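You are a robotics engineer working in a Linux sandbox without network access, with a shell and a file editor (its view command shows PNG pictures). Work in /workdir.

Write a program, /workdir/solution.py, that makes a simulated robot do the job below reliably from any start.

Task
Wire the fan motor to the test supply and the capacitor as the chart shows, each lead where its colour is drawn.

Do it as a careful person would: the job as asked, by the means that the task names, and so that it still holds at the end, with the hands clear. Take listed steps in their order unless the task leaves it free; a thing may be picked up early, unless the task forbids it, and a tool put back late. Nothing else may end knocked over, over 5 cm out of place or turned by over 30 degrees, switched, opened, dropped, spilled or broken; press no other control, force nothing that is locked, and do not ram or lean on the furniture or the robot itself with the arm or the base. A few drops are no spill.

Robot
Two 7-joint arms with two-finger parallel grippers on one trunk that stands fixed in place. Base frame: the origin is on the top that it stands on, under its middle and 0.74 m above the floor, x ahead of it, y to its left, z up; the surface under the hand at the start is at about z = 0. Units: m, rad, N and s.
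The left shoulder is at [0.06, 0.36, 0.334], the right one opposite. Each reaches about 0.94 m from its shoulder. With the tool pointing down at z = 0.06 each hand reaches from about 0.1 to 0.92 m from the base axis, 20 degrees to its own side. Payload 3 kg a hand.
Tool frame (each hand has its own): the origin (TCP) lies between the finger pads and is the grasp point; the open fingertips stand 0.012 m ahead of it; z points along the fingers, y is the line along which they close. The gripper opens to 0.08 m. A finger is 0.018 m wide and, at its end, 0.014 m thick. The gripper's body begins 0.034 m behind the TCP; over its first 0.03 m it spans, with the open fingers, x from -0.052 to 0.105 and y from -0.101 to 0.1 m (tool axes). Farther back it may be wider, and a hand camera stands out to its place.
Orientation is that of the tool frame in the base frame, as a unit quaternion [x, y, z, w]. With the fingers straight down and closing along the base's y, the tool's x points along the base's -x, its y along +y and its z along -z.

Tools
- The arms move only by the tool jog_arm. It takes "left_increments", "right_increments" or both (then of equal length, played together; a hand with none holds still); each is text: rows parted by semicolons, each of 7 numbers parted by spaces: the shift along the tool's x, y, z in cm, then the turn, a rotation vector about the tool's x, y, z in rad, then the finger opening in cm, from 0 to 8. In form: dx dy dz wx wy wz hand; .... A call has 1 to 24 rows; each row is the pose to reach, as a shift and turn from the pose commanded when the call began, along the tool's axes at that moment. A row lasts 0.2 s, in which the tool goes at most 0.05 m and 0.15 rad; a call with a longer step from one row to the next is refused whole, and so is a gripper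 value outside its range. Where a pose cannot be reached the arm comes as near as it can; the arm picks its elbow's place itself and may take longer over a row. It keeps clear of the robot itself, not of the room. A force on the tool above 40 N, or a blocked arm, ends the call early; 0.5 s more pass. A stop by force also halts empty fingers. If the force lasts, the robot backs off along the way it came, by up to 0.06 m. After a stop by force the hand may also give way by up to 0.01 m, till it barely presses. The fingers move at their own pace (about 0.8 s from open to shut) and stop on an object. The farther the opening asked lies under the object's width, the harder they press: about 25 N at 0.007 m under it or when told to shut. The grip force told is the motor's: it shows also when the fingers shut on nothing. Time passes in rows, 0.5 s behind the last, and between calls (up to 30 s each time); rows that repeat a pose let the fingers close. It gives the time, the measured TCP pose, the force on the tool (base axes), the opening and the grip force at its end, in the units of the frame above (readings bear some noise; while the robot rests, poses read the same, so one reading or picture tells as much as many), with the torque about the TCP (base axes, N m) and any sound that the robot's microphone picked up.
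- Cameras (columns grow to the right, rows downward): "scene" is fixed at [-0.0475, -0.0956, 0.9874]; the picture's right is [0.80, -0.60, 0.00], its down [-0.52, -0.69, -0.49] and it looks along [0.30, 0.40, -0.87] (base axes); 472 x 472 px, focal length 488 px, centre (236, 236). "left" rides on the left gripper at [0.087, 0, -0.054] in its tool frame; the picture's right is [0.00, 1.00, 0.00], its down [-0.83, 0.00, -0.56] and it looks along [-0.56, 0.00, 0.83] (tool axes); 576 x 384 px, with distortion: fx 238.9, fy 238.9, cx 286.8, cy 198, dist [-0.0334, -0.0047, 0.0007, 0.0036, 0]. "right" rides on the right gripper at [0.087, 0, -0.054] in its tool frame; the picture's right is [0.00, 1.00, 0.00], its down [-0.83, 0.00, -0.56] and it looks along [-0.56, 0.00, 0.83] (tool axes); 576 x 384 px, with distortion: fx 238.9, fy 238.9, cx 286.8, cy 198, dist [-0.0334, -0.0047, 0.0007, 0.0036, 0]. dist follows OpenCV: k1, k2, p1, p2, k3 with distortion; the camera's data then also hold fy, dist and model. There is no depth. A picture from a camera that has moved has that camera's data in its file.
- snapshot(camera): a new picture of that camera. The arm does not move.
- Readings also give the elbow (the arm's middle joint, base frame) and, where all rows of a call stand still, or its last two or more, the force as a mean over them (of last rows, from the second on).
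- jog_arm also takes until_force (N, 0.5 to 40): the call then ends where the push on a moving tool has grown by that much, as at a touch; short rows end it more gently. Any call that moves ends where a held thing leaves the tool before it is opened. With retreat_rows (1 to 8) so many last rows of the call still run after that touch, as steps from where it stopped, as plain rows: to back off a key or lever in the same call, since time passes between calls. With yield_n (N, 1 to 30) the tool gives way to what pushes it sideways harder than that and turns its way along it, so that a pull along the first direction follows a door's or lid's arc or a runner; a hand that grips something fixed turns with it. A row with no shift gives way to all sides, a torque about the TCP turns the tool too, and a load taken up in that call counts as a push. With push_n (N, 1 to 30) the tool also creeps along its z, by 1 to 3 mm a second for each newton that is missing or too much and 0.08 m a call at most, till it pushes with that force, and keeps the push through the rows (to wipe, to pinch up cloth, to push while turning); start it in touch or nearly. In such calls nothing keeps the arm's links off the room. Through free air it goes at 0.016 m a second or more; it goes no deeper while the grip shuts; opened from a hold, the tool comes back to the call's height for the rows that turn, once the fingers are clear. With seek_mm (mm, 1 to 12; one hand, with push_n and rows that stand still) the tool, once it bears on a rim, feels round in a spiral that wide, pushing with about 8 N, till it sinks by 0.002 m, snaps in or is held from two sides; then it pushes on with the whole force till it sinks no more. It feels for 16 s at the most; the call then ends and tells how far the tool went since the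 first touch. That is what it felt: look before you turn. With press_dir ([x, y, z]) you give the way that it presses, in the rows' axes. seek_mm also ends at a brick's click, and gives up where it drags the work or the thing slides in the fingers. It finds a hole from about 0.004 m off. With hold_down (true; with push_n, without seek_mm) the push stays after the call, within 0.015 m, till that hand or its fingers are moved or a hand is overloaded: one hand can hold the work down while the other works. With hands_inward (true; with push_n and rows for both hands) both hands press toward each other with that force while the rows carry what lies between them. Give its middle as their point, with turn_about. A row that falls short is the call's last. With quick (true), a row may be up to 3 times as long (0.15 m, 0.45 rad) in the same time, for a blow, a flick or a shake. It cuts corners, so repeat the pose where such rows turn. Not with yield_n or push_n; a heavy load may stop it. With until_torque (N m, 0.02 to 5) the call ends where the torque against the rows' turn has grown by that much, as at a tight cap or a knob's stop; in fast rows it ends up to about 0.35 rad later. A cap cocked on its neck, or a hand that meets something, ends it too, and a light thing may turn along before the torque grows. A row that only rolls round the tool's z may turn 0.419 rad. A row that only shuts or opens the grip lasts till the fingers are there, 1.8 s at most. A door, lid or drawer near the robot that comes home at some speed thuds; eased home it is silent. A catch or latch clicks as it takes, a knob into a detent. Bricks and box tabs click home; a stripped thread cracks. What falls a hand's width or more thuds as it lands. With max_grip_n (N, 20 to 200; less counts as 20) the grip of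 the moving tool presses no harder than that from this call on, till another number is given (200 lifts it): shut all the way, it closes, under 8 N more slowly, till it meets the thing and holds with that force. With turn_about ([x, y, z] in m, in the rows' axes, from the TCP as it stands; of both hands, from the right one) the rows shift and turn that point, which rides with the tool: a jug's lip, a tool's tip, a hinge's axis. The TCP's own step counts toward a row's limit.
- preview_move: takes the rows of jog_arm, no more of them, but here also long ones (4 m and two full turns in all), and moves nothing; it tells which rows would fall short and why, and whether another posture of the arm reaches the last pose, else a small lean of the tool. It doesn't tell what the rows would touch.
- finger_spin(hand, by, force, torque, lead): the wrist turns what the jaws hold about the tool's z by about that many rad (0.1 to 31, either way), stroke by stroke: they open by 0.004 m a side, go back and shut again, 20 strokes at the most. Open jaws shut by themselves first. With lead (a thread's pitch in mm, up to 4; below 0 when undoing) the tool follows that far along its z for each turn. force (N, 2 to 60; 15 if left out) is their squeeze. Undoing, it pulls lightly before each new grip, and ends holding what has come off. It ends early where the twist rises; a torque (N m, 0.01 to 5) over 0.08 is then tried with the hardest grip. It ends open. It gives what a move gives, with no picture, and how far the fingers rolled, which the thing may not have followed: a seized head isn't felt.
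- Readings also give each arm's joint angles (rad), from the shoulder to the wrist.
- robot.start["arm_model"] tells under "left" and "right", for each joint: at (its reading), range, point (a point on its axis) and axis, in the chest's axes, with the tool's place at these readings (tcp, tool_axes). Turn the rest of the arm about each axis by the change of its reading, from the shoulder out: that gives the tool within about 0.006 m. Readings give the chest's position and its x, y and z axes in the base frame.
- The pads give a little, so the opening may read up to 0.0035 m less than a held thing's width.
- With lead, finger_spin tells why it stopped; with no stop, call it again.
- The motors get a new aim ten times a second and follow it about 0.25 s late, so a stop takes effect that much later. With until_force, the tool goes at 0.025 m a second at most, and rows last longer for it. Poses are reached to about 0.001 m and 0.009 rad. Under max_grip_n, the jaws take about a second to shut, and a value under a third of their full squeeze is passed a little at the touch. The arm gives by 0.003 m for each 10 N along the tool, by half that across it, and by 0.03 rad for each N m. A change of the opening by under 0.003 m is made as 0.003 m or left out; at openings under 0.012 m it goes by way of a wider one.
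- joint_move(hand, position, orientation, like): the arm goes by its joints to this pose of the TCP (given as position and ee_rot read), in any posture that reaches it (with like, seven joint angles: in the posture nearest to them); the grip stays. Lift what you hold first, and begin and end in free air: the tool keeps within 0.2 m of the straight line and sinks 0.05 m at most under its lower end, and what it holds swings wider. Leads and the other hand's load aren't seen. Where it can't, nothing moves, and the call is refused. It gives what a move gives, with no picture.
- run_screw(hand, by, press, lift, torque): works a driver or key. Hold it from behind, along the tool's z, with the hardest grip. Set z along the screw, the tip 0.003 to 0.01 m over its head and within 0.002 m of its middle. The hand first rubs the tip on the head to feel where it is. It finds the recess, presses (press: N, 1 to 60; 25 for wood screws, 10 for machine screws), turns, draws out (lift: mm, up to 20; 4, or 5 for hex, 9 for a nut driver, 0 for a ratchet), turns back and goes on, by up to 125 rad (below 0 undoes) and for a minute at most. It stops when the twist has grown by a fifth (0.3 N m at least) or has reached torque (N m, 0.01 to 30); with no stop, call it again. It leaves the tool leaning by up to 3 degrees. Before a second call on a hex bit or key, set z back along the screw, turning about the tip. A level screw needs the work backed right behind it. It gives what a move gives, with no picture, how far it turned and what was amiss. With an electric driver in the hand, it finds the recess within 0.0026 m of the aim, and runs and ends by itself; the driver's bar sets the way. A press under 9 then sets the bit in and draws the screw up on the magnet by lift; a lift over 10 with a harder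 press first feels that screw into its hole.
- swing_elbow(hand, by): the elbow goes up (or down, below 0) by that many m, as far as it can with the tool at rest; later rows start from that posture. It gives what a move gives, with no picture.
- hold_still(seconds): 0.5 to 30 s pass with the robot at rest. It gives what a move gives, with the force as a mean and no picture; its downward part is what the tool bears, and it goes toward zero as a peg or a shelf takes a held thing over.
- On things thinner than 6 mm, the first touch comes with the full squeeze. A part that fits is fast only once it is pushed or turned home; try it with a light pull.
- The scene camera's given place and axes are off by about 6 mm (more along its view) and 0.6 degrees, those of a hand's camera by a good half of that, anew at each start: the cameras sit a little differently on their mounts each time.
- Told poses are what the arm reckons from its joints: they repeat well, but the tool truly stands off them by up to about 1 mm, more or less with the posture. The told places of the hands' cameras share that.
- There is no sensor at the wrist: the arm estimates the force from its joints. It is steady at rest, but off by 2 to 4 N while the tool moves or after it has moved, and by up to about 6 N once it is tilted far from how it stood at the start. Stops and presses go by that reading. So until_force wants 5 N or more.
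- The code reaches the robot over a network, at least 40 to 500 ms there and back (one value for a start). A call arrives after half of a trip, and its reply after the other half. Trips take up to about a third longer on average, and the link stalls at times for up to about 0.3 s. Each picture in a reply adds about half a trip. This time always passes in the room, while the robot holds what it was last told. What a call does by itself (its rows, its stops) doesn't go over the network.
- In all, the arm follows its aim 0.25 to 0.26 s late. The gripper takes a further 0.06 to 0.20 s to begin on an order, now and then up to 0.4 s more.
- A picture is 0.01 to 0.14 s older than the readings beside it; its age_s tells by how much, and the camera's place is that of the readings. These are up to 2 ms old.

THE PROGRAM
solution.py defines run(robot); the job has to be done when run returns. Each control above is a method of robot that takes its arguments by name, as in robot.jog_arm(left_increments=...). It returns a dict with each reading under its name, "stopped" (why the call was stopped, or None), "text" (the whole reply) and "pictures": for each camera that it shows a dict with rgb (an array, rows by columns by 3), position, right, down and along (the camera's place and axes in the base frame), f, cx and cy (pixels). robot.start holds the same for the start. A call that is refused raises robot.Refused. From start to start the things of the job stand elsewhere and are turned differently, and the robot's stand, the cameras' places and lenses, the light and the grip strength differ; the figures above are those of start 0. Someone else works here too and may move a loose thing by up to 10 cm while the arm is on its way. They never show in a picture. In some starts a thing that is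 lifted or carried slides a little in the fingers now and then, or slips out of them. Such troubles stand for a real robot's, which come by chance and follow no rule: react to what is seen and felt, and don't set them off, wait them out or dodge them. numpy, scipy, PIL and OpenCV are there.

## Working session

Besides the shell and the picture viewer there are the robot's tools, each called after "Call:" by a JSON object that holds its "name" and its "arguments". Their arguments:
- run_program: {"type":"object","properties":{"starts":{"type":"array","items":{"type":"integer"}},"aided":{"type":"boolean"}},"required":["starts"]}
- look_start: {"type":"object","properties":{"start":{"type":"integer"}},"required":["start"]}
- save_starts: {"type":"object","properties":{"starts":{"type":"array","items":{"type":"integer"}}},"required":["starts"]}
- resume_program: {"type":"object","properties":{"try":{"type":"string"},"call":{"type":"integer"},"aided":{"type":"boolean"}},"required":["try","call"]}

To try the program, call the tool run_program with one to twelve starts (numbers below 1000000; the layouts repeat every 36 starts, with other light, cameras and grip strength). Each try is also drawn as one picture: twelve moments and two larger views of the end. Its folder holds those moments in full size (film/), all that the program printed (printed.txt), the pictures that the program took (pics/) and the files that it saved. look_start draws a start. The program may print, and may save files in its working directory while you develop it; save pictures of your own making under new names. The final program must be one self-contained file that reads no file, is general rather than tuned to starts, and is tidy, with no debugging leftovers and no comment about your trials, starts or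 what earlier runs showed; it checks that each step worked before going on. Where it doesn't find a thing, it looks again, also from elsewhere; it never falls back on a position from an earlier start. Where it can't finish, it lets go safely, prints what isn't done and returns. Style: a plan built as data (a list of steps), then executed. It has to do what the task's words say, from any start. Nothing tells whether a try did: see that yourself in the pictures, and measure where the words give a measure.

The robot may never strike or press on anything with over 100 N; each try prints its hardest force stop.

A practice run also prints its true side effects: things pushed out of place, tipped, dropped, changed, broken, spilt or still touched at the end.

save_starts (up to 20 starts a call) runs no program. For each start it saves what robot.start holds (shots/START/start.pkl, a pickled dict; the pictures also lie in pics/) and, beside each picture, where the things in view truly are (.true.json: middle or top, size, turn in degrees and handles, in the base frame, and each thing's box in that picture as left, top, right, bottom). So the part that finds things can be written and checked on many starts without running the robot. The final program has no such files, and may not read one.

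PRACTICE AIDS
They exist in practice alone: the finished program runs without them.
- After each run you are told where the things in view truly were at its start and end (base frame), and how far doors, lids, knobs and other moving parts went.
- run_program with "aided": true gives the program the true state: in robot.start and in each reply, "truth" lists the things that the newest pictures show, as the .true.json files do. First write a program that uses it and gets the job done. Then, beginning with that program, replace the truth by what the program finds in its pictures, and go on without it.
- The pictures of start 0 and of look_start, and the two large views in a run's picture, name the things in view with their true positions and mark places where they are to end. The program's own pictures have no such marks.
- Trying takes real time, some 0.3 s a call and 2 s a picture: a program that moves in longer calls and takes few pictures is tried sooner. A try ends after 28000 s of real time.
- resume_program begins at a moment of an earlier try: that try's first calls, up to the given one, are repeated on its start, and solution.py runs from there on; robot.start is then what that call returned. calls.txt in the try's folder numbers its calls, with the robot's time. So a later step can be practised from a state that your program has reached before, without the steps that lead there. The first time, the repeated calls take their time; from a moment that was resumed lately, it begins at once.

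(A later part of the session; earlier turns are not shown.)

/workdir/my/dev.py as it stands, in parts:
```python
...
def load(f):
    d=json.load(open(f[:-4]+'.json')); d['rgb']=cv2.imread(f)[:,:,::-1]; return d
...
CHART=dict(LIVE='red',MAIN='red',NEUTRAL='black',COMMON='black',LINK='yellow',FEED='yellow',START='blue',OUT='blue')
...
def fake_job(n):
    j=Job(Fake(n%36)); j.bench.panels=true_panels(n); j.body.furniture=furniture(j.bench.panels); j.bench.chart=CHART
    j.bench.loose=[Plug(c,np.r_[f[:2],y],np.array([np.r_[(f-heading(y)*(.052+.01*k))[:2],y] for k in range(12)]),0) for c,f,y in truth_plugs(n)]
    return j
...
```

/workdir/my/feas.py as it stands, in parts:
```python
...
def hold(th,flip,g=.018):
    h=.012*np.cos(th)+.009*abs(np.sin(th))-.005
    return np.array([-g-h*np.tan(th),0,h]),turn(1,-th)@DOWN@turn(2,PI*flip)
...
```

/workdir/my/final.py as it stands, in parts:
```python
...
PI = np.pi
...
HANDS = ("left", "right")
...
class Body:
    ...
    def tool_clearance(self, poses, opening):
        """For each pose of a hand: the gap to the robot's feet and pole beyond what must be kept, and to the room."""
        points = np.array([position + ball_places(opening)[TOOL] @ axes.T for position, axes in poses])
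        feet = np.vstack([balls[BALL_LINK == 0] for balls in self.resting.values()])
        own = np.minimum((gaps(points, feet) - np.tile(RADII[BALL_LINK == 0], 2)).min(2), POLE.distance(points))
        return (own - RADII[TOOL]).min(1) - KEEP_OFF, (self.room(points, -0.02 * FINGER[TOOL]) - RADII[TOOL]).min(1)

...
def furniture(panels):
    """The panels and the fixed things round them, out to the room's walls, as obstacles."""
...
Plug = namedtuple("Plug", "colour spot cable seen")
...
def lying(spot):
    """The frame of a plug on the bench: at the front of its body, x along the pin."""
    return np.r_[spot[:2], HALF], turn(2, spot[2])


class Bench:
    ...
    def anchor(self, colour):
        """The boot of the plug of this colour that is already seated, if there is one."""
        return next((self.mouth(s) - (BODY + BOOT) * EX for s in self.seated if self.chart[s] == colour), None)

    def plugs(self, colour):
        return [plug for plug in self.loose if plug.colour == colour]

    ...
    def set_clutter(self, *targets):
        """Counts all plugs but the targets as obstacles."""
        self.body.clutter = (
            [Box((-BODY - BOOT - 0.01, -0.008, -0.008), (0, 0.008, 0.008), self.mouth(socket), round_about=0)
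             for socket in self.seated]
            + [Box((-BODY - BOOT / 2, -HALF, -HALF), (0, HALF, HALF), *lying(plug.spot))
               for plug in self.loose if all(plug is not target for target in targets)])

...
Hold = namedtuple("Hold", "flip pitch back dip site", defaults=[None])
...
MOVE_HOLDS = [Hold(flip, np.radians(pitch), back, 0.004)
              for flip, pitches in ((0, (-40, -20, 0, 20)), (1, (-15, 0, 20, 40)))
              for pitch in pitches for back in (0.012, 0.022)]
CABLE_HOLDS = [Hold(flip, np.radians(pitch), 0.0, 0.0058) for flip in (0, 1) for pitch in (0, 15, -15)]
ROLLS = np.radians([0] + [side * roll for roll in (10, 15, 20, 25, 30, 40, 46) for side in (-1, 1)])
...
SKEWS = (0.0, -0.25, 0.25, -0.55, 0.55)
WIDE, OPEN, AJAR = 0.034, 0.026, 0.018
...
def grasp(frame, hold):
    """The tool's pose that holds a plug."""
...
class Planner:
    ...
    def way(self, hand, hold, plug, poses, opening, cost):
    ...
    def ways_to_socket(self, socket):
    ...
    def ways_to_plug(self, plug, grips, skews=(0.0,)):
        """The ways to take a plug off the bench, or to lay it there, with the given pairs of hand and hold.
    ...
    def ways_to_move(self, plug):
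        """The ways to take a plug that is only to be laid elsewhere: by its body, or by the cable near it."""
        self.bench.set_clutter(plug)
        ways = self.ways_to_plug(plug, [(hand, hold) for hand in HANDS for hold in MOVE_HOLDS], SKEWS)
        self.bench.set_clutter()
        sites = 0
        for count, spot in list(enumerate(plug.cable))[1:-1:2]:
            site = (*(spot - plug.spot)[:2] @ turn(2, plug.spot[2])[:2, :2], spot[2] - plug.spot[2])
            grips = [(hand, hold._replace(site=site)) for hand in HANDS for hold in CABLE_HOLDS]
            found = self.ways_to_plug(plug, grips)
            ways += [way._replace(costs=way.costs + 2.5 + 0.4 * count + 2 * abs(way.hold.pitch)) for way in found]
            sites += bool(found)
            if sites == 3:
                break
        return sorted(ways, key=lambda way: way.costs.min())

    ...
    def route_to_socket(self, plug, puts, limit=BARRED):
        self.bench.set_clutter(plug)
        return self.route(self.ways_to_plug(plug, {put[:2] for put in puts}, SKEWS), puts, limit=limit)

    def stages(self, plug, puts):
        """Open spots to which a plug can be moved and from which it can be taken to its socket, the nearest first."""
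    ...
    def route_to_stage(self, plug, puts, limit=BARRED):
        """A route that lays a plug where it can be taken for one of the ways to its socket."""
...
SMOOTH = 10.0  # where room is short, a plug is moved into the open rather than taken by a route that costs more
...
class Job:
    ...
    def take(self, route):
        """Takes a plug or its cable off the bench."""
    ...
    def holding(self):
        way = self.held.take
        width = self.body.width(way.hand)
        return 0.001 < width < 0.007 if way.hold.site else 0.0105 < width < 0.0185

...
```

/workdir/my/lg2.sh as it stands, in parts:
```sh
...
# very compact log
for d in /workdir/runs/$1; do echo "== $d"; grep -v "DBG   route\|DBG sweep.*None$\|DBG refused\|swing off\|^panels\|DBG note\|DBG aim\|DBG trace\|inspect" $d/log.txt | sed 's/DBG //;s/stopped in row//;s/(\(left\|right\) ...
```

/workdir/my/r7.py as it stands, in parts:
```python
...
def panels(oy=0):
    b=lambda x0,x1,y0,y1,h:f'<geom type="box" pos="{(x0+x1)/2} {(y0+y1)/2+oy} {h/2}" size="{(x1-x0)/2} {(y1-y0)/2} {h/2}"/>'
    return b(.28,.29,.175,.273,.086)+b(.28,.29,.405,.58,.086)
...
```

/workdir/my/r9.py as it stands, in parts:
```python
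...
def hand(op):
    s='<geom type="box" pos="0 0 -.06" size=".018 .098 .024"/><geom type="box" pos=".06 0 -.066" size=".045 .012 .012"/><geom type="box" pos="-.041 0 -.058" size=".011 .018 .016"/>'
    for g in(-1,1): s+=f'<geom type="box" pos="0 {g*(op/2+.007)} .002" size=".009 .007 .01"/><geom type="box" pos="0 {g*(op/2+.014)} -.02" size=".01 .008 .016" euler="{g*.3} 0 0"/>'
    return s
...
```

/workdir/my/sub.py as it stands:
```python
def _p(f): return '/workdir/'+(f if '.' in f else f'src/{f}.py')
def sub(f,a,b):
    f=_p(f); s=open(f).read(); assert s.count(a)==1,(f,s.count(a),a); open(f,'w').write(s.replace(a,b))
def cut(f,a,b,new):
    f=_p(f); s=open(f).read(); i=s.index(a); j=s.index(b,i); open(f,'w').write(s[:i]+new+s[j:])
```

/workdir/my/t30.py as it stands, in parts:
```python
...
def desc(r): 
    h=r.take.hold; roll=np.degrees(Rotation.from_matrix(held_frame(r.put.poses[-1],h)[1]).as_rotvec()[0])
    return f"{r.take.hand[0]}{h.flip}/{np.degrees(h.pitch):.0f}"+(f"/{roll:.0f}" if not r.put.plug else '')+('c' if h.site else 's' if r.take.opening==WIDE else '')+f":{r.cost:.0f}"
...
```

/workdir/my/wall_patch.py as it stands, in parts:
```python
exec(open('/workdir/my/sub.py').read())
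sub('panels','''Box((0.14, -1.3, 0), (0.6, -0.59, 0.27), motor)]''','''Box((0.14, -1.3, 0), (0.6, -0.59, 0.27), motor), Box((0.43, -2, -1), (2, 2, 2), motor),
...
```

Call:
{"name": "run_program", "arguments": {"starts": [226,262,298,334,243,279,315,351,245,281,317,353], "aided": true}}

```text
start 226: the program ran to its end; ended at 1104 s after 437 calls; force stops 0; side effects: none; picture: runs/065_start226/film.png
truly, at the start (base frame, m): black patch lead middle [0.162, 0.883, 0.003]; black plug middle [0.139, 0.771, 0.007], turned -178.0 degrees; black plug middle [0.191, 0.773, 0.007], turned -178.0 degrees; red patch lead middle [0.354, 0.88, 0.003]; red plug middle [0.349, 0.766, 0.007], turned -169.0 degrees; red plug middle [0.4, 0.776, 0.007], turned -169.0 degrees; blue patch lead middle [0.235, 0.015, 0.003]; blue plug middle [0.251, 0.128, 0.007], turned 5.0 degrees
truly, at the end (base frame, m): black patch lead middle [0.092, 0.632, 0.019]; black plug middle [0.198, 0.6, 0.042], turned -90.0 degrees; black plug middle [0.198, 0.675, 0.042], turned -90.0 degrees; red patch lead middle [0.095, 0.635, 0.022]; red plug middle [0.198, 0.56, 0.042], turned -90.0 degrees; red plug middle [0.198, 0.715, 0.042], turned -90.0 degrees; yellow patch lead middle [0.182, 0.392, 0.019]; yellow plug middle [0.198, 0.295, 0.042], turned -90.0 degrees; yellow plug middle [0.198, 0.52, 0.042], turned -90.0 degrees; blue patch lead middle [0.18, 0.36, 0.022]; blue plug middle [0.198, 0.255, 0.042], turned -90.0 degrees; blue plug middle [0.198, 0.48, 0.042], turned -90.0 degrees
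All four leads are plugged in as the chart shows.

start 262: the program ran to its end; ended at 986 s after 348 calls; force stops 0; side effects: none; picture: runs/065_start262/film.png
truly, at the start (base frame, m): black patch lead middle [0.162, 0.883, 0.003]; black plug middle [0.191, 0.773, 0.007], turned -178.0 degrees; red patch lead middle [0.354, 0.88, 0.003]; red plug middle [0.349, 0.766, 0.007], turned -169.0 degrees; red plug middle [0.4, 0.776, 0.007], turned -169.0 degrees; yellow patch lead middle [0.093, 0.113, 0.003]; yellow plug middle [0.099, 0.227, 0.007], turned -16.0 degrees; yellow plug middle [0.149, 0.212, 0.007], turned -16.0 degrees; blue patch lead middle [0.235, 0.015, 0.003]; blue plug middle [0.199, 0.123, 0.007], turned 5.0 degrees; blue plug middle [0.251, 0.128, 0.007], turned 5.0 degrees
truly, at the end (base frame, m): black patch lead middle [0.092, 0.633, 0.019]; black plug middle [0.198, 0.6, 0.042], turned -90.0 degrees; black plug middle [0.198, 0.675, 0.042], turned -90.0 degrees; red patch lead middle [0.095, 0.635, 0.022]; red plug middle [0.198, 0.56, 0.042], turned -90.0 degrees; red plug middle [0.198, 0.715, 0.042], turned -90.0 degrees; yellow patch lead middle [0.155, 0.375, 0.014]; yellow plug middle [0.082, 0.205, 0.007], turned 157.0 degrees; yellow plug middle [0.198, 0.52, 0.042], turned -90.0 degrees; blue patch lead middle [0.173, 0.353, 0.015]; blue plug middle [0.101, 0.197, 0.007], turned 163.0 degrees; blue plug middle [0.198, 0.48, 0.042], turned -90.0 degrees
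there is no way to take the yellow lead to FEED
there is no way to take the yellow lead to FEED
there is no way to take the yellow lead to FEED
there is no way to take the blue lead to OUT
there is no way to take the blue lead to OUT
there is no way to take the blue lead to OUT
there is no way to take the yellow lead to FEED
there is no way to take the yellow lead to FEED
there is no way to take the yellow lead to FEED
there is no way to take the blue lead to OUT
there is no way to take the blue lead to OUT
there is no way to take the blue lead to OUT
Not wired: FEED, OUT

start 298: the program ran to its end; ended at 1140 s after 449 calls; force stops 0; side effects: none; picture: runs/065_start298/film.png
truly, at the start (base frame, m): red patch lead middle [0.354, 0.88, 0.003]; red plug middle [0.349, 0.766, 0.007], turned -169.0 degrees; yellow patch lead middle [0.093, 0.113, 0.003]; blue patch lead middle [0.235, 0.015, 0.003]
truly, at the end (base frame, m): black patch lead middle [0.092, 0.633, 0.019]; black plug middle [0.198, 0.6, 0.042], turned -90.0 degrees; black plug middle [0.198, 0.675, 0.042], turned -90.0 degrees; red patch lead middle [0.095, 0.635, 0.022]; red plug middle [0.198, 0.56, 0.042], turned -90.0 degrees; red plug middle [0.198, 0.715, 0.042], turned -90.0 degrees; yellow patch lead middle [0.186, 0.394, 0.017]; yellow plug middle [0.198, 0.295, 0.042], turned -90.0 degrees; yellow plug middle [0.198, 0.52, 0.042], turned -90.0 degrees; blue patch lead middle [0.18, 0.36, 0.023]; blue plug middle [0.198, 0.255, 0.042], turned -90.0 degrees; blue plug middle [0.198, 0.48, 0.042], turned -90.0 degrees
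All four leads are plugged in as the chart shows.

start 334: the program ran to its end; ended at 1215 s after 387 calls; force stops 0; side effects: rt yellow lead is still touched; picture: runs/065_start334/film.png
truly, at the start (base frame, m): black patch lead middle [0.162, 0.883, 0.003]; black plug middle [0.139, 0.771, 0.007], turned -178.0 degrees; black plug middle [0.191, 0.773, 0.007], turned -178.0 degrees; red patch lead middle [0.354, 0.88, 0.003]; red plug middle [0.348, 0.766, 0.007], turned -169.0 degrees; red plug middle [0.4, 0.776, 0.007], turned -169.0 degrees; blue patch lead middle [0.235, 0.015, 0.003]; blue plug middle [0.251, 0.128, 0.007], turned 5.0 degrees
truly, at the end (base frame, m): black patch lead middle [0.091, 0.632, 0.019]; black plug middle [0.198, 0.6, 0.042], turned -90.0 degrees; black plug middle [0.198, 0.675, 0.042], turned -90.0 degrees; red patch lead middle [0.095, 0.635, 0.022]; red plug middle [0.198, 0.56, 0.042], turned -90.0 degrees; red plug middle [0.198, 0.715, 0.042], turned -90.0 degrees; yellow patch lead middle [0.136, 0.375, 0.013]; yellow plug middle [0.021, 0.232, 0.007], turned 127.0 degrees; yellow plug middle [0.198, 0.52, 0.042], turned -90.0 degrees; blue patch lead middle [0.185, 0.362, 0.02]; blue plug middle [0.198, 0.255, 0.042], turned -90.0 degrees; blue plug middle [0.198, 0.48, 0.042], turned -90.0 degrees
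there is no way to take the yellow lead to FEED
there is no way to take the yellow lead to FEED
there is no way to take the yellow lead to FEED
no hand can get at FEED
Not wired: FEED

start 243: the program ran to its end; ended at 1452 s after 491 calls; force stops 0; side effects: none; picture: runs/065_start243/film.png
truly, at the start (base frame, m): black patch lead middle [-0.022, 0.818, 0.003]; black plug middle [-0.007, 0.706, 0.007], turned -159.0 degrees; black plug middle [0.041, 0.724, 0.007], turned -159.0 degrees; red patch lead middle [0.2, 0.869, 0.003]; red plug middle [0.132, 0.778, 0.007], turned 156.0 degrees; red plug middle [0.179, 0.757, 0.007], turned 156.0 degrees; blue patch lead middle [0.308, 0.058, 0.003]; blue plug middle [0.301, 0.172, 0.007], turned -10.0 degrees; blue plug middle [0.353, 0.163, 0.007], turned -10.0 degrees
truly, at the end (base frame, m): black patch lead middle [0.092, 0.632, 0.019]; black plug middle [0.198, 0.6, 0.042], turned -90.0 degrees; black plug middle [0.198, 0.675, 0.042], turned -90.0 degrees; red patch lead middle [0.1, 0.621, 0.024]; red plug middle [0.198, 0.56, 0.042], turned 91.0 degrees; red plug middle [0.198, 0.715, 0.042], turned -90.0 degrees; yellow patch lead middle [0.178, 0.395, 0.016]; yellow plug middle [0.198, 0.295, 0.042], turned -90.0 degrees; yellow plug middle [0.198, 0.52, 0.042], turned -90.0 degrees; blue patch lead middle [0.179, 0.361, 0.021]; blue plug middle [0.198, 0.255, 0.042], turned -90.0 degrees; blue plug middle [0.197, 0.48, 0.042], turned -90.0 degrees
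the plug did not snap into MAIN
All four leads are plugged in as the chart shows.

start 279: the program ran to its end; ended at 1518 s after 540 calls; force stops 0; side effects: none; picture: runs/065_start279/film.png
truly, at the start (base frame, m): red patch lead middle [0.2, 0.869, 0.003]; yellow patch lead middle [0.013, 0.126, 0.003]; yellow plug middle [0.057, 0.231, 0.007], turned -36.0 degrees; yellow plug middle [0.099, 0.2, 0.007], turned -36.0 degrees; blue patch lead middle [0.308, 0.058, 0.003]; blue plug middle [0.301, 0.172, 0.007], turned -10.0 degrees; blue plug middle [0.353, 0.163, 0.007], turned -10.0 degrees
truly, at the end (base frame, m): black patch lead middle [0.091, 0.637, 0.019]; black plug middle [0.198, 0.6, 0.042], turned -90.0 degrees; black plug middle [0.197, 0.675, 0.042], turned -90.0 degrees; red patch lead middle [0.095, 0.633, 0.022]; red plug middle [0.198, 0.56, 0.042], turned -90.0 degrees; red plug middle [0.198, 0.715, 0.042], turned -90.0 degrees; yellow patch lead middle [0.18, 0.396, 0.016]; yellow plug middle [0.198, 0.295, 0.042], turned -90.0 degrees; yellow plug middle [0.198, 0.52, 0.042], turned -90.0 degrees; blue patch lead middle [0.179, 0.36, 0.021]; blue plug middle [0.198, 0.255, 0.042], turned -90.0 degrees; blue plug middle [0.198, 0.48, 0.042], turned -90.0 degrees
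the left hand was held up on its way
All four leads are plugged in as the chart shows.

start 315: the program ran to its end; ended at 1250 s after 452 calls; force stops 0; side effects: none; picture: runs/065_start315/film.png
truly, at the start (base frame, m): black patch lead middle [-0.022, 0.818, 0.003]; black plug middle [-0.007, 0.706, 0.007], turned -159.0 degrees; black plug middle [0.041, 0.724, 0.007], turned -159.0 degrees; red patch lead middle [0.2, 0.869, 0.003]; red plug middle [0.132, 0.778, 0.007], turned 156.0 degrees; red plug middle [0.179, 0.757, 0.007], turned 156.0 degrees; yellow patch lead middle [0.013, 0.126, 0.003]; blue patch lead middle [0.308, 0.058, 0.003]; blue plug middle [0.301, 0.172, 0.007], turned -10.0 degrees; blue plug middle [0.353, 0.163, 0.007], turned -10.0 degrees
truly, at the end (base frame, m): black patch lead middle [0.092, 0.632, 0.019]; black plug middle [0.198, 0.6, 0.042], turned -90.0 degrees; black plug middle [0.198, 0.675, 0.042], turned -90.0 degrees; red patch lead middle [0.095, 0.634, 0.022]; red plug middle [0.198, 0.56, 0.042], turned -90.0 degrees; red plug middle [0.198, 0.715, 0.042], turned -90.0 degrees; yellow patch lead middle [0.203, 0.399, 0.015]; yellow plug middle [0.12, 0.287, 0.007], turned 95.0 degrees; yellow plug middle [0.198, 0.52, 0.042], turned -90.0 degrees; blue patch lead middle [0.182, 0.362, 0.021]; blue plug middle [0.198, 0.255, 0.042], turned -89.0 degrees; blue plug middle [0.198, 0.48, 0.042], turned -90.0 degrees
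there is no way to take the yellow lead to FEED
there is no way to take the yellow lead to FEED
there is no way to take the yellow lead to FEED
no hand can get at FEED
Not wired: FEED

start 351: the program ran to its end; ended at 1391 s after 505 calls; force stops 0; side effects: none; picture: runs/065_start351/film.png
truly, at the start (base frame, m): yellow patch lead middle [0.013, 0.126, 0.003]; yellow plug middle [0.057, 0.231, 0.007], turned -36.0 degrees; yellow plug middle [0.099, 0.2, 0.007], turned -36.0 degrees; blue patch lead middle [0.307, 0.058, 0.003]; blue plug middle [0.301, 0.172, 0.007], turned -10.0 degrees; blue plug middle [0.353, 0.163, 0.007], turned -10.0 degrees
truly, at the end (base frame, m): black patch lead middle [0.091, 0.633, 0.019]; black plug middle [0.198, 0.6, 0.042], turned -90.0 degrees; black plug middle [0.198, 0.675, 0.042], turned -90.0 degrees; red patch lead middle [0.095, 0.634, 0.022]; red plug middle [0.198, 0.56, 0.042], turned -90.0 degrees; red plug middle [0.198, 0.715, 0.042], turned -90.0 degrees; yellow patch lead middle [0.18, 0.394, 0.016]; yellow plug middle [0.198, 0.295, 0.042], turned -90.0 degrees; yellow plug middle [0.198, 0.52, 0.042], turned -90.0 degrees; blue patch lead middle [0.181, 0.36, 0.021]; blue plug middle [0.197, 0.255, 0.042], turned -90.0 degrees; blue plug middle [0.198, 0.48, 0.042], turned -90.0 degrees
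All four leads are plugged in as the chart shows.

start 245: the program ran to its end; ended at 1277 s after 469 calls; force stops 1, the hardest at 41 N; side effects: none; picture: runs/065_start245/film.png
truly, at the start (base frame, m): red patch lead middle [0.205, 0.931, 0.003]; yellow patch lead middle [0.004, 0.125, 0.003]; yellow plug middle [-0.009, 0.238, 0.007], turned -6.0 degrees; yellow plug middle [0.042, 0.233, 0.007], turned -6.0 degrees; blue patch lead middle [0.24, 0.055, 0.003]; blue plug middle [0.206, 0.164, 0.007], turned 4.0 degrees; blue plug middle [0.258, 0.168, 0.007], turned 4.0 degrees
truly, at the end (base frame, m): black patch lead middle [0.091, 0.632, 0.019]; black plug middle [0.198, 0.6, 0.042], turned -90.0 degrees; black plug middle [0.198, 0.675, 0.042], turned -90.0 degrees; red patch lead middle [0.095, 0.635, 0.022]; red plug middle [0.198, 0.56, 0.042], turned -90.0 degrees; red plug middle [0.198, 0.715, 0.042], turned -90.0 degrees; yellow patch lead middle [0.184, 0.396, 0.017]; yellow plug middle [0.198, 0.295, 0.042], turned -90.0 degrees; yellow plug middle [0.198, 0.52, 0.042], turned -90.0 degrees; blue patch lead middle [0.18, 0.361, 0.023]; blue plug middle [0.197, 0.255, 0.042], turned -90.0 degrees; blue plug middle [0.198, 0.48, 0.042], turned -90.0 degrees
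All four leads are plugged in as the chart shows.

start 281: the program ran to its end; ended at 1176 s after 449 calls; force stops 0; side effects: rt blue lead is still touched; picture: runs/065_start281/film.png
truly, at the start (base frame, m): black patch lead middle [0.08, 0.871, 0.003]; black plug middle [0.067, 0.758, 0.007], turned -174.0 degrees; black plug middle [0.118, 0.764, 0.007], turned -174.0 degrees; red patch lead middle [0.206, 0.931, 0.003]; red plug middle [0.191, 0.818, 0.007], turned -174.0 degrees; red plug middle [0.243, 0.823, 0.007], turned -174.0 degrees; yellow patch lead middle [0.004, 0.125, 0.003]; yellow plug middle [-0.009, 0.238, 0.007], turned -6.0 degrees; blue patch lead middle [0.24, 0.055, 0.003]; blue plug middle [0.206, 0.164, 0.007], turned 4.0 degrees; blue plug middle [0.258, 0.168, 0.007], turned 4.0 degrees
truly, at the end (base frame, m): black patch lead middle [0.092, 0.636, 0.019]; black plug middle [0.198, 0.6, 0.042], turned -90.0 degrees; black plug middle [0.198, 0.675, 0.042], turned -90.0 degrees; red patch lead middle [0.095, 0.635, 0.022]; red plug middle [0.198, 0.56, 0.042], turned -90.0 degrees; red plug middle [0.198, 0.715, 0.042], turned -90.0 degrees; yellow patch lead middle [0.179, 0.395, 0.016]; yellow plug middle [0.198, 0.295, 0.042], turned -90.0 degrees; yellow plug middle [0.198, 0.52, 0.042], turned -90.0 degrees; blue patch lead middle [0.163, 0.357, 0.074]; blue plug middle [0.198, 0.255, 0.042], turned 90.0 degrees; blue plug middle [0.197, 0.48, 0.042], turned -90.0 degrees
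All four leads are plugged in as the chart shows.

start 317: the program ran to its end; ended at 1232 s after 460 calls; force stops 0; side effects: rt blue lead is still touched; picture: runs/065_start317/film.png
truly, at the start (base frame, m): yellow patch lead middle [0.004, 0.125, 0.003]; blue patch lead middle [0.24, 0.055, 0.003]; blue plug middle [0.258, 0.168, 0.007], turned 4.0 degrees
truly, at the end (base frame, m): black patch lead middle [0.091, 0.633, 0.019]; black plug middle [0.198, 0.6, 0.042], turned -90.0 degrees; black plug middle [0.198, 0.675, 0.042], turned -90.0 degrees; red patch lead middle [0.095, 0.634, 0.022]; red plug middle [0.198, 0.56, 0.042], turned -90.0 degrees; red plug middle [0.198, 0.715, 0.042], turned -90.0 degrees; yellow patch lead middle [0.18, 0.396, 0.016]; yellow plug middle [0.198, 0.295, 0.042], turned -90.0 degrees; yellow plug middle [0.198, 0.52, 0.042], turned -90.0 degrees; blue patch lead middle [0.16, 0.357, 0.076]; blue plug middle [0.198, 0.255, 0.042], turned 90.0 degrees; blue plug middle [0.198, 0.48, 0.042], turned -90.0 degrees
All four leads are plugged in as the chart shows.

start 353: the program ran to its end; ended at 1221 s after 455 calls; force stops 0; side effects: none; picture: runs/065_start353/film.png
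truly, at the start (base frame, m): yellow patch lead middle [0.004, 0.125, 0.003]; yellow plug middle [0.042, 0.233, 0.007], turned -6.0 degrees; blue patch lead middle [0.24, 0.055, 0.003]; blue plug middle [0.258, 0.168, 0.007], turned 4.0 degrees
truly, at the end (base frame, m): black patch lead middle [0.091, 0.637, 0.019]; black plug middle [0.198, 0.6, 0.042], turned -90.0 degrees; black plug middle [0.198, 0.675, 0.042], turned -90.0 degrees; red patch lead middle [0.095, 0.635, 0.022]; red plug middle [0.198, 0.56, 0.042], turned -90.0 degrees; red plug middle [0.198, 0.715, 0.042], turned -90.0 degrees; yellow patch lead middle [0.183, 0.396, 0.02]; yellow plug middle [0.198, 0.295, 0.042], turned -90.0 degrees; yellow plug middle [0.198, 0.52, 0.042], turned -90.0 degrees; blue patch lead middle [0.182, 0.364, 0.02]; blue plug middle [0.198, 0.255, 0.042], turned -90.0 degrees; blue plug middle [0.198, 0.48, 0.042], turned -90.0 degrees
All four leads are plugged in as the chart shows.
```

```bash
cd /workdir; for s in 226 262 298 334 243 279 315 351 245 281 317 353; do echo "== $s"; grep "^GO [yb][el][lu]\|^the" runs/065_start$s/log.txt | uniq | sed 's/ snap.*//;s/cost //;s/GO //;s/-> socket/S/;s/  */ /g' | head -9 | tr '\n' '|'; echo; done
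```

```text
== 226
yellow(0.152,0.226,72) r0/20 -> (0.320,0.135,90) 4.9 t 99|yellow(0.359,0.231,56) l1/40 skew -> (0.420,0.210,60) 3.2 t 193|yellow(0.423,0.200,36) l1/20/-15/16 S 9.7 t 240|yellow(0.089,0.193,-114) r1/-15 skew -> (0.145,0.173,-105) 6.3 t 414|yellow(0.147,0.175,-105) r1/10/48/5 S 16.5 t 455|blue(0.250,0.141,94) l1/8/-12/5 skew S 13.5 t 531|blue(0.107,0.151,-116) r1/0/40/24 S 8.5 t 709|
== 262
yellow(0.151,0.225,74) r0/20 -> (0.320,0.135,90) 4.3 t 113|yellow(0.332,0.140,57) l1/20/-15/16 S 7.8 t 207|there is no way to take the yellow lead to FEED|blue(0.250,0.141,94) l1/8/-12/5 skew S 13.6 t 404|there is no way to take the blue lead to OUT|there is no way to take the yellow lead to FEED|there is no way to take the blue lead to OUT|
== 298
yellow(0.152,0.224,75) r0/20 -> (0.320,0.135,90) 4.8 t 108|yellow(0.373,0.219,53) l1/40 -> (0.420,0.185,60) 1.3 t 209|yellow(0.424,0.173,35) l1/20/-15/16 S 9.1 t 248|yellow(0.117,0.188,-106) r1/-15 -> (0.146,0.173,-105) 3.3 t 430|yellow(0.145,0.174,-106) r1/10/48/5 S 16.4 t 470|blue(0.251,0.140,93) l1/8/-12/5 skew S 13.1 t 539|blue(0.109,0.149,-115) r1/0/40/24 S 8.3 t 718|
== 334
yellow(0.153,0.223,74) r0/20 -> (0.320,0.135,90) 4.3 t 110|yellow(0.337,0.146,48) l1/20/-15/16 S 8.6 t 230|there is no way to take the yellow lead to FEED|blue(0.251,0.139,94) l1/8/-12/5 skew S 13.1 t 451|blue(0.106,0.168,-120) r1/0/40/24 S 11.1 t 662|
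== 243
yellow(0.108,0.210,53) r0/20 skew -> (0.245,0.160,60) 7.7 t 96|yellow(0.249,0.156,42) l1/20/-15/16 skew S 11.6 t 187|yellow(0.096,0.186,-114) r1/-15 -> (0.146,0.172,-105) 5.7 t 385|yellow(0.146,0.172,-105) r1/10/48/5 S 16.0 t 429|blue(0.354,0.174,80) l1/8/-12/5 S 9.5 t 516|blue(0.110,0.146,-109) r1/0/40/24 S 8.3 t 699|the plug did not|
== 279
yellow(0.107,0.211,54) r0/20 skew -> (0.245,0.160,60) 7.4 t 111|yellow(0.250,0.158,44) l1/40 -> (0.220,0.135,60) 2.3 t 193|yellow(0.228,0.132,40) l1/20/-15/16 skew S 11.0 t 245|yellow(0.099,0.189,-105) r1/-15 -> (0.145,0.173,-105) 4.3 t 432|yellow(0.146,0.173,-105) r1/10/48/5 S 16.5 t 474|blue(0.354,0.173,80) l1/8/-12/5 S 9.9 t 560|the left hand was held up on its way|blue(0.357,0.170,66) l1/4/-12/11 S 17.5 t 748|blue(0.104,0.152,-114) r1/0/40/24 S 8.8 t 944|
== 315
yellow(0.107,0.211,55) r0/20 skew -> (0.245,0.160,60) 7.7 t 142|yellow(0.248,0.156,44) l1/0 -> (0.170,0.085,60) 3.6 t 226|yellow(0.207,0.104,36) l1/20/-15/16 skew S 11.2 t 294|there is no way to take the yellow lead to FEED|blue(0.354,0.173,79) l1/8/-12/5 S 9.8 t 507|blue(0.096,0.167,-126) r1/0/40/24 skew S 13.0 t 686|
== 351
yellow(0.106,0.211,54) r0/20 skew -> (0.245,0.160,60) 7.5 t 121|yellow(0.248,0.156,42) l1/40 -> (0.220,0.135,60) 2.6 t 204|yellow(0.230,0.134,39) l0/0 -> (0.195,0.135,90) 3.2 t 261|yellow(0.216,0.137,45) l1/20/-15/16 S 11.5 t 330|yellow(0.112,0.189,-107) r1/-15 -> (0.145,0.173,-105) 3.7 t 520|yellow(0.145,0.174,-107) r1/10/48/5 S 16.9 t 562|blue(0.355,0.173,80) l1/8/-12/5 S 9.8 t 648|blue(0.101,0.154,-112) r1/0/40/24 S 9.1 t 831|
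== 245
yellow(0.042,0.245,85) r0/20 skew -> (0.170,0.135,90) 14.0 t 105|yellow(0.190,0.140,49) l0/0 -> (0.370,0.135,60) 5.3 t 205|yellow(0.377,0.130,41) l1/20/-15/16 S 7.9 t 272|yellow(0.099,0.193,-111) r1/-15 -> (0.145,0.172,-105) 5.5 t 454|yellow(0.146,0.172,-106) r1/10/48/5 S 15.7 t 496|blue(0.257,0.181,94) l1/20 -> (0.295,0.135,90) 3.2 t 577|blue(0.297,0.137,86) l1/8/-12/5 S 9.8 t 620|blue(0.113,0.152,-116) r1/0/40/24 S 8.3 t 796|
== 281
yellow(0.044,0.244,84) l0/20 skew -> (0.345,0.135,90) 12.7 t 120|yellow(0.350,0.144,71) l1/20/-10/16 S 8.5 t 218|yellow(0.100,0.203,-108) r1/-15 -> (0.146,0.173,-105) 5.6 t 390|yellow(0.146,0.173,-104) r1/10/48/5 S 16.4 t 432|blue(0.258,0.179,93) l1/40 -> (0.295,0.135,90) 3.1 t 509|blue(0.300,0.138,80) l1/8/-12/5 S 9.2 t 560|blue(0.092,0.154,-110) r1/0/40/24 S 10.4 t 734|
== 317
yellow(0.044,0.244,83) l0/20 skew -> (0.345,0.135,90) 12.7 t 113|yellow(0.350,0.141,71) l1/20/-15/16 S 7.5 t 222|yellow(0.113,0.186,-105) r1/-15 -> (0.146,0.173,-105) 3.5 t 401|yellow(0.146,0.172,-104) r1/10/48/5 S 15.7 t 443|blue(0.259,0.180,92) l0/20 -> (0.295,0.135,90) 3.1 t 524|blue(0.301,0.141,80) l1/8/-12/5 S 9.1 t 595|blue(0.100,0.148,-106) r1/0/40/24 S 8.8 t 776|
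== 353
yellow(0.043,0.244,83) l0/20 skew -> (0.345,0.135,90) 12.8 t 112|yellow(0.353,0.144,70) l1/20/-15/16 S 7.4 t 220|yellow(0.104,0.185,-109) r1/-15 -> (0.145,0.173,-105) 4.0 t 396|yellow(0.144,0.175,-108) r1/10/48/5 S 17.0 t 439|blue(0.257,0.181,92) l1/40 -> (0.295,0.135,90) 3.1 t 520|blue(0.299,0.136,81) l1/8/-12/5 S 9.3 t 566|blue(0.090,0.182,-105) r1/-15 -> (0.123,0.134,-105) 8.0 t 745|blue(0.126,0.135,-98) r1/0/40/24 S 7.7 t 790|
```

```bash
cd /workdir && cat my/ends.py; python my/ends.py "065_start262" "065_start334" "065_start315" "065_start281" "065_start317" "065_start353"
```

```text
import cv2,glob,sys,numpy as np
ims=[]
for d in sum((sorted(glob.glob('/workdir/runs/'+a)) for a in sys.argv[1:]),[]):
    im=cv2.imread(d+'/film.png')[760:940,190:400]; im=cv2.resize(im,None,fx=1.9,fy=1.9,interpolation=cv2.INTER_CUBIC); cv2.putText(im,d.split('/')[-1],(4,330),0,.6,(0,255,0),2); ims.append(im)
while len(ims)%4: ims.append(0*ims[0])
cv2.imwrite('/workdir/my/z.png',np.vstack([np.hstack(ims[i:i+4]) for i in range(0,len(ims),4)]))
```

View /workdir/my/z.png

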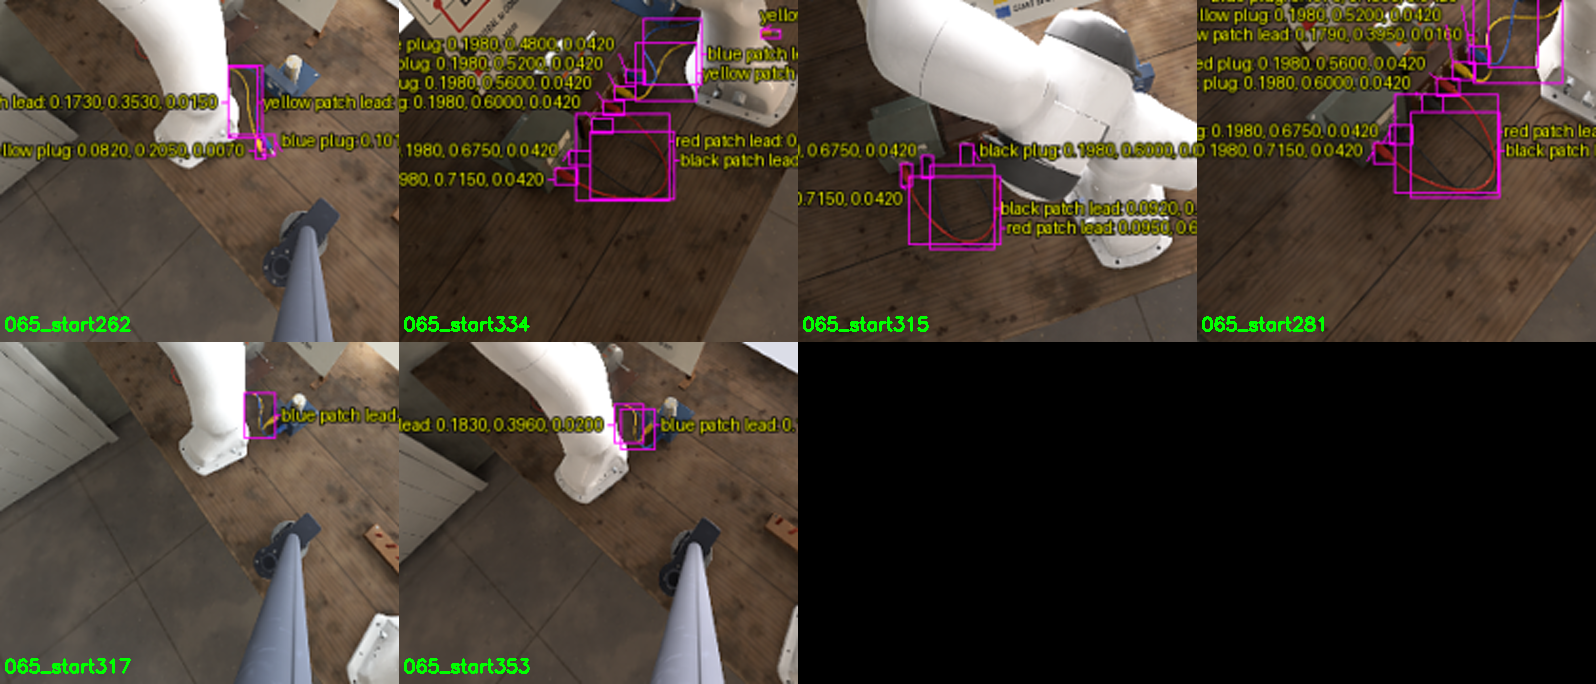

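```bash
cd /workdir && export OMP_NUM_THREADS=1 && cat my/t82.py && grep -n "def anchor" -A8 src/bench.py && grep "DBG note\|DBG   route\|^there" runs/065_start262/log.txt | sed -n '20,44p' | cut -c1-170; grep "DBG note\|^there" runs/065_start334/log.txt | sed -n '6,14p' | cut -c1-170
```

```text
exec(open('/workdir/my/t30.py').read().split("def one")[0]); P=builtins.print
def one(a):
    s,seated,spot=a
    j=fake_job(27); b=j.bench; pl=j.planner; b.seated=set(seated); H=Plug(CHART[s],np.array(spot)*[1,1,PI/180],np.zeros((0,3)),0); b.loose=[H]; t=time.time()
    puts=pl.ways_to_socket(s); b.set_clutter(H); T=pl.ways_to_plug(H,{p[:2] for p in puts},SKEWS); r=pl.route(T,puts,3)
    o=f'{s} {spot} takes {len(T)} '+(desc(r) if r else 'none')
    if not r and os.environ.get('S'):
        M=pl.ways_to_move(H); r=pl.route_to_stage(H,puts); o+=f' moves {len(M)} '+(desc(r)+str((r.put.plug.spot*[1,1,180/PI]).round(3)) if r else 'NONE '+str([(x.spot*[100,100,180/PI]).round().astype(int).tolist() for x in islice(pl.stages(H,puts),6)]))
    return o+f' {time.time()-t:.0f}s'
if __name__=='__main__':
    with Pool(2) as p:
        for o in p.imap(one,[(sys.argv[1],sys.argv[2].split(','),[float(x) for x in a.split(',')]) for a in sys.argv[3:]]): P(o)
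79:    def anchor(self, colour):
80-        """The boot of the plug of this colour that is already seated, if there is one."""
81-        return next((self.mouth(s) - (BODY + BOOT) * EX for s in self.seated if self.chart[s] == colour), None)
82-
83-    def plugs(self, colour):
84-        return [plug for plug in self.loose if plug.colour == colour]
85-
86-    def due(self, colour):
87-        """How many plugs of a colour must still lie loose."""
there is no way to take the yellow lead to FEED
DBG note 15 yel(0.075,0.194,-113)1 blu(0.198,0.136,95)14 blu(0.250,0.141,94)13
DBG   route blue [0.25  0.141 1.642] left 1 8 0.004999999999999999 None cost 3.1 4.3 5.9 70
DBG   route blue [0.25  0.141 1.642] left 1 4 0.011000000000000001 None cost 3.0 4.7 7.2 72
DBG   route blue [0.25  0.141 1.642] left 1 4 0.011000000000000001 None cost 2.6 4.7 6.8 70
DBG   route blue [0.25  0.141 1.642] left 1 6 0.007999999999999998 None cost 2.9 4.4 6.2 70
DBG   route blue [0.25  0.141 1.642] left 1 4 0.011000000000000001 None cost 3.9 4.7 6.2 73
DBG note 16 yel(0.075,0.194,-113)1 blu(0.250,0.140,94)28 blu(0.197,0.136,97)28
DBG note 17 yel(0.076,0.191,-110)8 blu(0.097,0.184,-109)25
there is no way to take the blue lead to OUT
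DBG note 18 yel(0.076,0.193,-111)14 blu(0.096,0.185,-107)20
there is no way to take the blue lead to OUT
DBG note 19 yel(0.076,0.192,-111)14 blu(0.096,0.185,-107)20
there is no way to take the blue lead to OUT
DBG note 20 red(0.404,0.766,-78)28 red(0.353,0.757,-77)28 bla(0.192,0.761,-87)28 bla(0.138,0.758,-90)28
DBG   route black [0.138 0.758 4.705] left 1 20 0.02 None cost 0.1 0.5 12.8 42
DBG   route black [0.138 0.758 4.705] left 1 35 0.016 None cost 0.1 0.4 118.2 42
DBG   route black [0.138 0.758 4.705] left 1 11 0.016 None cost 0.2 1.9 1.1 43
DBG note 21 red(0.404,0.766,-78)28 red(0.353,0.757,-77)28 bla(0.140,0.759,-88)28 bla(0.191,0.761,-89)28
DBG note 22 red(0.403,0.767,-78)28 red(0.351,0.757,-79)28 bla(0.119,0.858,67)20
DBG   route black [0.119 0.858 1.171] left 1 35 0.016 None cost 0.2 0.3 1.0 17
DBG note 23 red(0.403,0.767,-78)28 red(0.351,0.757,-79)28 bla(0.121,0.857,66)20
DBG note 24 red(0.350,0.754,-80)12 red(0.402,0.764,-79)17
DBG   route red [0.35  0.754 4.888] left 1 35 0.016 None cost 0.1 1.4 2.4 44
DBG note 25 red(0.350,0.753,-80)12 red(0.402,0.764,-78)17
DBG note 12 yel(0.014,0.224,-144)15 blu(0.198,0.134,95)8 blu(0.250,0.139,97)0
there is no way to take the yellow lead to FEED
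DBG note 13 yel(0.014,0.224,-144)15 blu(0.198,0.134,95)8 blu(0.250,0.139,97)0
there is no way to take the yellow lead to FEED
DBG note 14 yel(0.014,0.224,-144)15 blu(0.198,0.134,95)8 blu(0.250,0.139,97)0
there is no way to take the yellow lead to FEED
DBG note 15 yel(0.013,0.223,-144)0 blu(0.198,0.134,96)16 blu(0.251,0.139,94)12
DBG note 16 yel(0.013,0.223,-144)0 blu(0.198,0.136,97)28 blu(0.249,0.141,97)28
DBG note 17 yel(0.009,0.227,-146)27 blu(0.106,0.168,-120)28
```

```bash
cd /workdir && export OMP_NUM_THREADS=1 && python - <<'E'
exec(open('/workdir/my/sub.py').read())
sub('plan','''CABLE_HOLDS = [''','''PIN_HOLDS = [Hold(flip, np.radians(pitch), -0.013, 0.005) for flip, pitch in ((0, -20), (0, 0), (1, -15), (1, 0))]
CABLE_HOLDS = [''')
sub('plan','''        ways = self.ways_to_plug(plug, [(hand, hold) for hand in HANDS for hold in MOVE_HOLDS], SKEWS)
''','''        ways = self.ways_to_plug(plug, list(product(HANDS, MOVE_HOLDS)), SKEWS)
        if self.bench.anchor(plug.colour) is not None:
            found = self.ways_to_plug(plug, list(product(HANDS, PIN_HOLDS)), SKEWS)
            ways += [way._replace(costs=way.costs + 3) for way in found]
''')
sub('plan','''by its body, or by the cable near it."""''','''by its body, its pin, or the cable near it."""''')
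sub('task','''if way.hold.site else 0.0105''','''if way.hold.back <= 0 else 0.0105''')
E
sed -i "s/o+=f' moves {len(M)} '/o+=f' moves {len(M)} {[(w.hand[0],w.hold.flip,round(w.hold.pitch*57),w.hold.back,w.opening,float(w.costs.min().round(1))) for w in M[:3]]} {r and r.take.hold.back} '/" my/t82.py
time S=1 python my/t82.py FEED LINK .075,.194,-113 .014,.224,-144 .089,.193,-114 .05,.2,-125 .1,.22,-100 .1,.203,-108
```

```text
FEED [0.075, 0.194, -113.0] takes 0 none moves 11 [('l', 1, -15, 0.012, 0.034, 3.9), ('l', 1, -15, 0.022, 0.034, 4.1), ('l', 0, -40, 0.012, 0.034, 4.8)] 0.022 r1/-15s:7[   0.145    0.173 -105.   ] 8s
FEED [0.014, 0.224, -144.0] takes 0 none moves 0 [] None NONE [[15, 17, -105], [4, 56, -135], [7, 64, -135], [7, 71, -135], [7, 56, -75], [43, 46, -165]] 3s
FEED [0.089, 0.193, -114.0] takes 0 none moves 14 [('l', 1, -15, 0.012, 0.034, 3.7), ('l', 1, -15, 0.022, 0.034, 4.0), ('l', 0, -40, 0.012, 0.034, 4.4)] 0.012 r1/-15s:6[   0.145    0.173 -105.   ] 7s
FEED [0.05, 0.2, -125.0] takes 0 none moves 3 [('r', 1, -15, 0.012, 0.034, 5.9), ('r', 1, -15, 0.022, 0.034, 7.3), ('l', 1, -15, 0.022, 0.034, 7.9)] 0.012 r1/-15s:10[   0.145    0.173 -105.   ] 5s
FEED [0.1, 0.22, -100.0] takes 0 none moves 5 [('r', 1, -15, -0.013, 0.026, 5.8), ('l', 1, -15, -0.013, 0.026, 6.1), ('l', 1, -15, -0.013, 0.034, 6.1)] -0.013 r1/-15:8[   0.145    0.173 -105.   ] 6s
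FEED [0.1, 0.203, -108.0] takes 0 none moves 19 [('l', 1, -15, 0.012, 0.034, 3.7), ('l', 1, -15, 0.012, 0.026, 3.8), ('r', 1, -15, 0.012, 0.026, 4.0)] 0.012 r1/-15:6[   0.145    0.173 -105.   ] 7s
real	0m20.507s
user	0m35.141s
sys	0m0.841s
```

```bash
cd /workdir && export OMP_NUM_THREADS=1 && cat > my/t95.py <<'E'
exec(open('/workdir/my/t30.py').read().split("def one")[0]); P=builtins.print
def load_snap(run,k):
    d=pickle.load(open(f'/workdir/runs/{run}/snap{k:02d}.pkl','rb')); n=int(run.split('start')[1]); j=fake_job(n); b=j.bench
    b.panels=d['panels']; j.body.furniture=furniture(b.panels); b.seated=d['seated']; b.loose=[Plug(*p) for p in d['loose']]; return j
if __name__=='__main__':
  for a in sys.argv[1:]:
    run,k,s=a.split(','); j=load_snap(run,int(k)); b=j.bench; pl=j.planner; H=b.plugs(CHART[s])[0]; puts=pl.ways_to_socket(s)
    P(a,b.panels.round(4).tolist(),b.seated,H.spot,[(w.hand[0],round(w.hold.pitch*57.3),round(w.hold.back,3),w.hold.dip) for w in puts])
    M=pl.ways_to_move(H); P(' moves',len(M),[(x.spot*[100,100,180/PI]).round(1).tolist() for x in islice(pl.stages(H,puts),5)])
    for spot in ((.145,.173,-1.83),(.123,.134,-1.83))[s=='OUT':][:1]:
        b.set_clutter(H); P(' ',np.round(np.array(j.body.tool_clearance([grasp(lying(np.array(spot)),w.hold) for w in puts],2*OPEN))*1e3).tolist())
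    r=pl.route_to_socket(H,puts,SMOOTH) or pl.route_to_stage(H,puts,SMOOTH); P(' ',r and (desc(r),r.take.hold.back,r.put.plug and r.put.plug.spot))
E
python my/t95.py 065_start262,14,FEED 065_start262,19,OUT 065_start226,16,FEED 065_start334,14,FEED
```

```text
065_start262,14,FEED [[0.2095, 0.6952], [0.2097, 0.5399], [0.2087, 0.2741]] {'LINK'} [0.0761 0.1925 4.3119] [('r', 12, 0.002, 0), ('r', 10, 0.005, 0), ('r', 8, 0.008, 0)]
 moves 11 [[9.5, 56.0, -105.0], [2.0, 56.0, -105.0], [7.0, 63.5, -105.0], [9.5, 71.0, -105.0], [9.5, 56.0, -45.0]]
  [[17.0, 18.0, 19.0], [22.0, 22.0, 22.0]]
  None
065_start262,19,OUT [[0.2095, 0.6952], [0.2097, 0.5399], [0.2087, 0.2741]] {'LINK', 'START'} [0.0961 0.1846 4.4128] [('l', 0, 0.024, 0.004), ('r', 0, 0.024, 0.004), ('l', 11, 0.012, 0.004), ('r', 11, 0.012, 0.004), ('l', 6, 0.02, 0.004), ('r', 6, 0.02, 0.004), ('l', 11, 0.012, 0.004), ('r', 11, 0.012, 0.004), ('l', 0, 0.024, 0.004), ('r', 0, 0.024, 0.004), ('l', 6, 0.02, 0.004), ('r', 6, 0.02, 0.004), ('l', 20, 0.012, 0.004), ('r', 20, 0.012, 0.004)]
 moves 7 [[12.3, 13.4, -105.0], [19.4, 13.3, -75.0], [5.1, 15.1, -105.0], [19.3, 14.8, -135.0], [7.0, 56.0, -105.0]]
  [[57.0, 57.0, 50.0, 50.0, 51.0, 51.0, 50.0, 50.0, 57.0, 57.0, 51.0, 51.0, 34.0, 34.0], [19.0, 19.0, 24.0, 24.0, 20.0, 20.0, 24.0, 24.0, 19.0, 19.0, 20.0, 20.0, 23.0, 23.0]]
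  ('r0/-20:14', -0.013, array([ 0.1227,  0.1342, -1.8326]))Traceback (most recent call last):
  File "/workdir/my/t95.py", line 7, in <module>
    run,k,s=a.split(','); j=load_snap(run,int(k)); b=j.bench; pl=j.planner; H=b.plugs(CHART[s])[0]; puts=pl.ways_to_socket(s)
                                                                              ~~~~~~~~~~~~~~~~~^^^
IndexError: list index out of range
```

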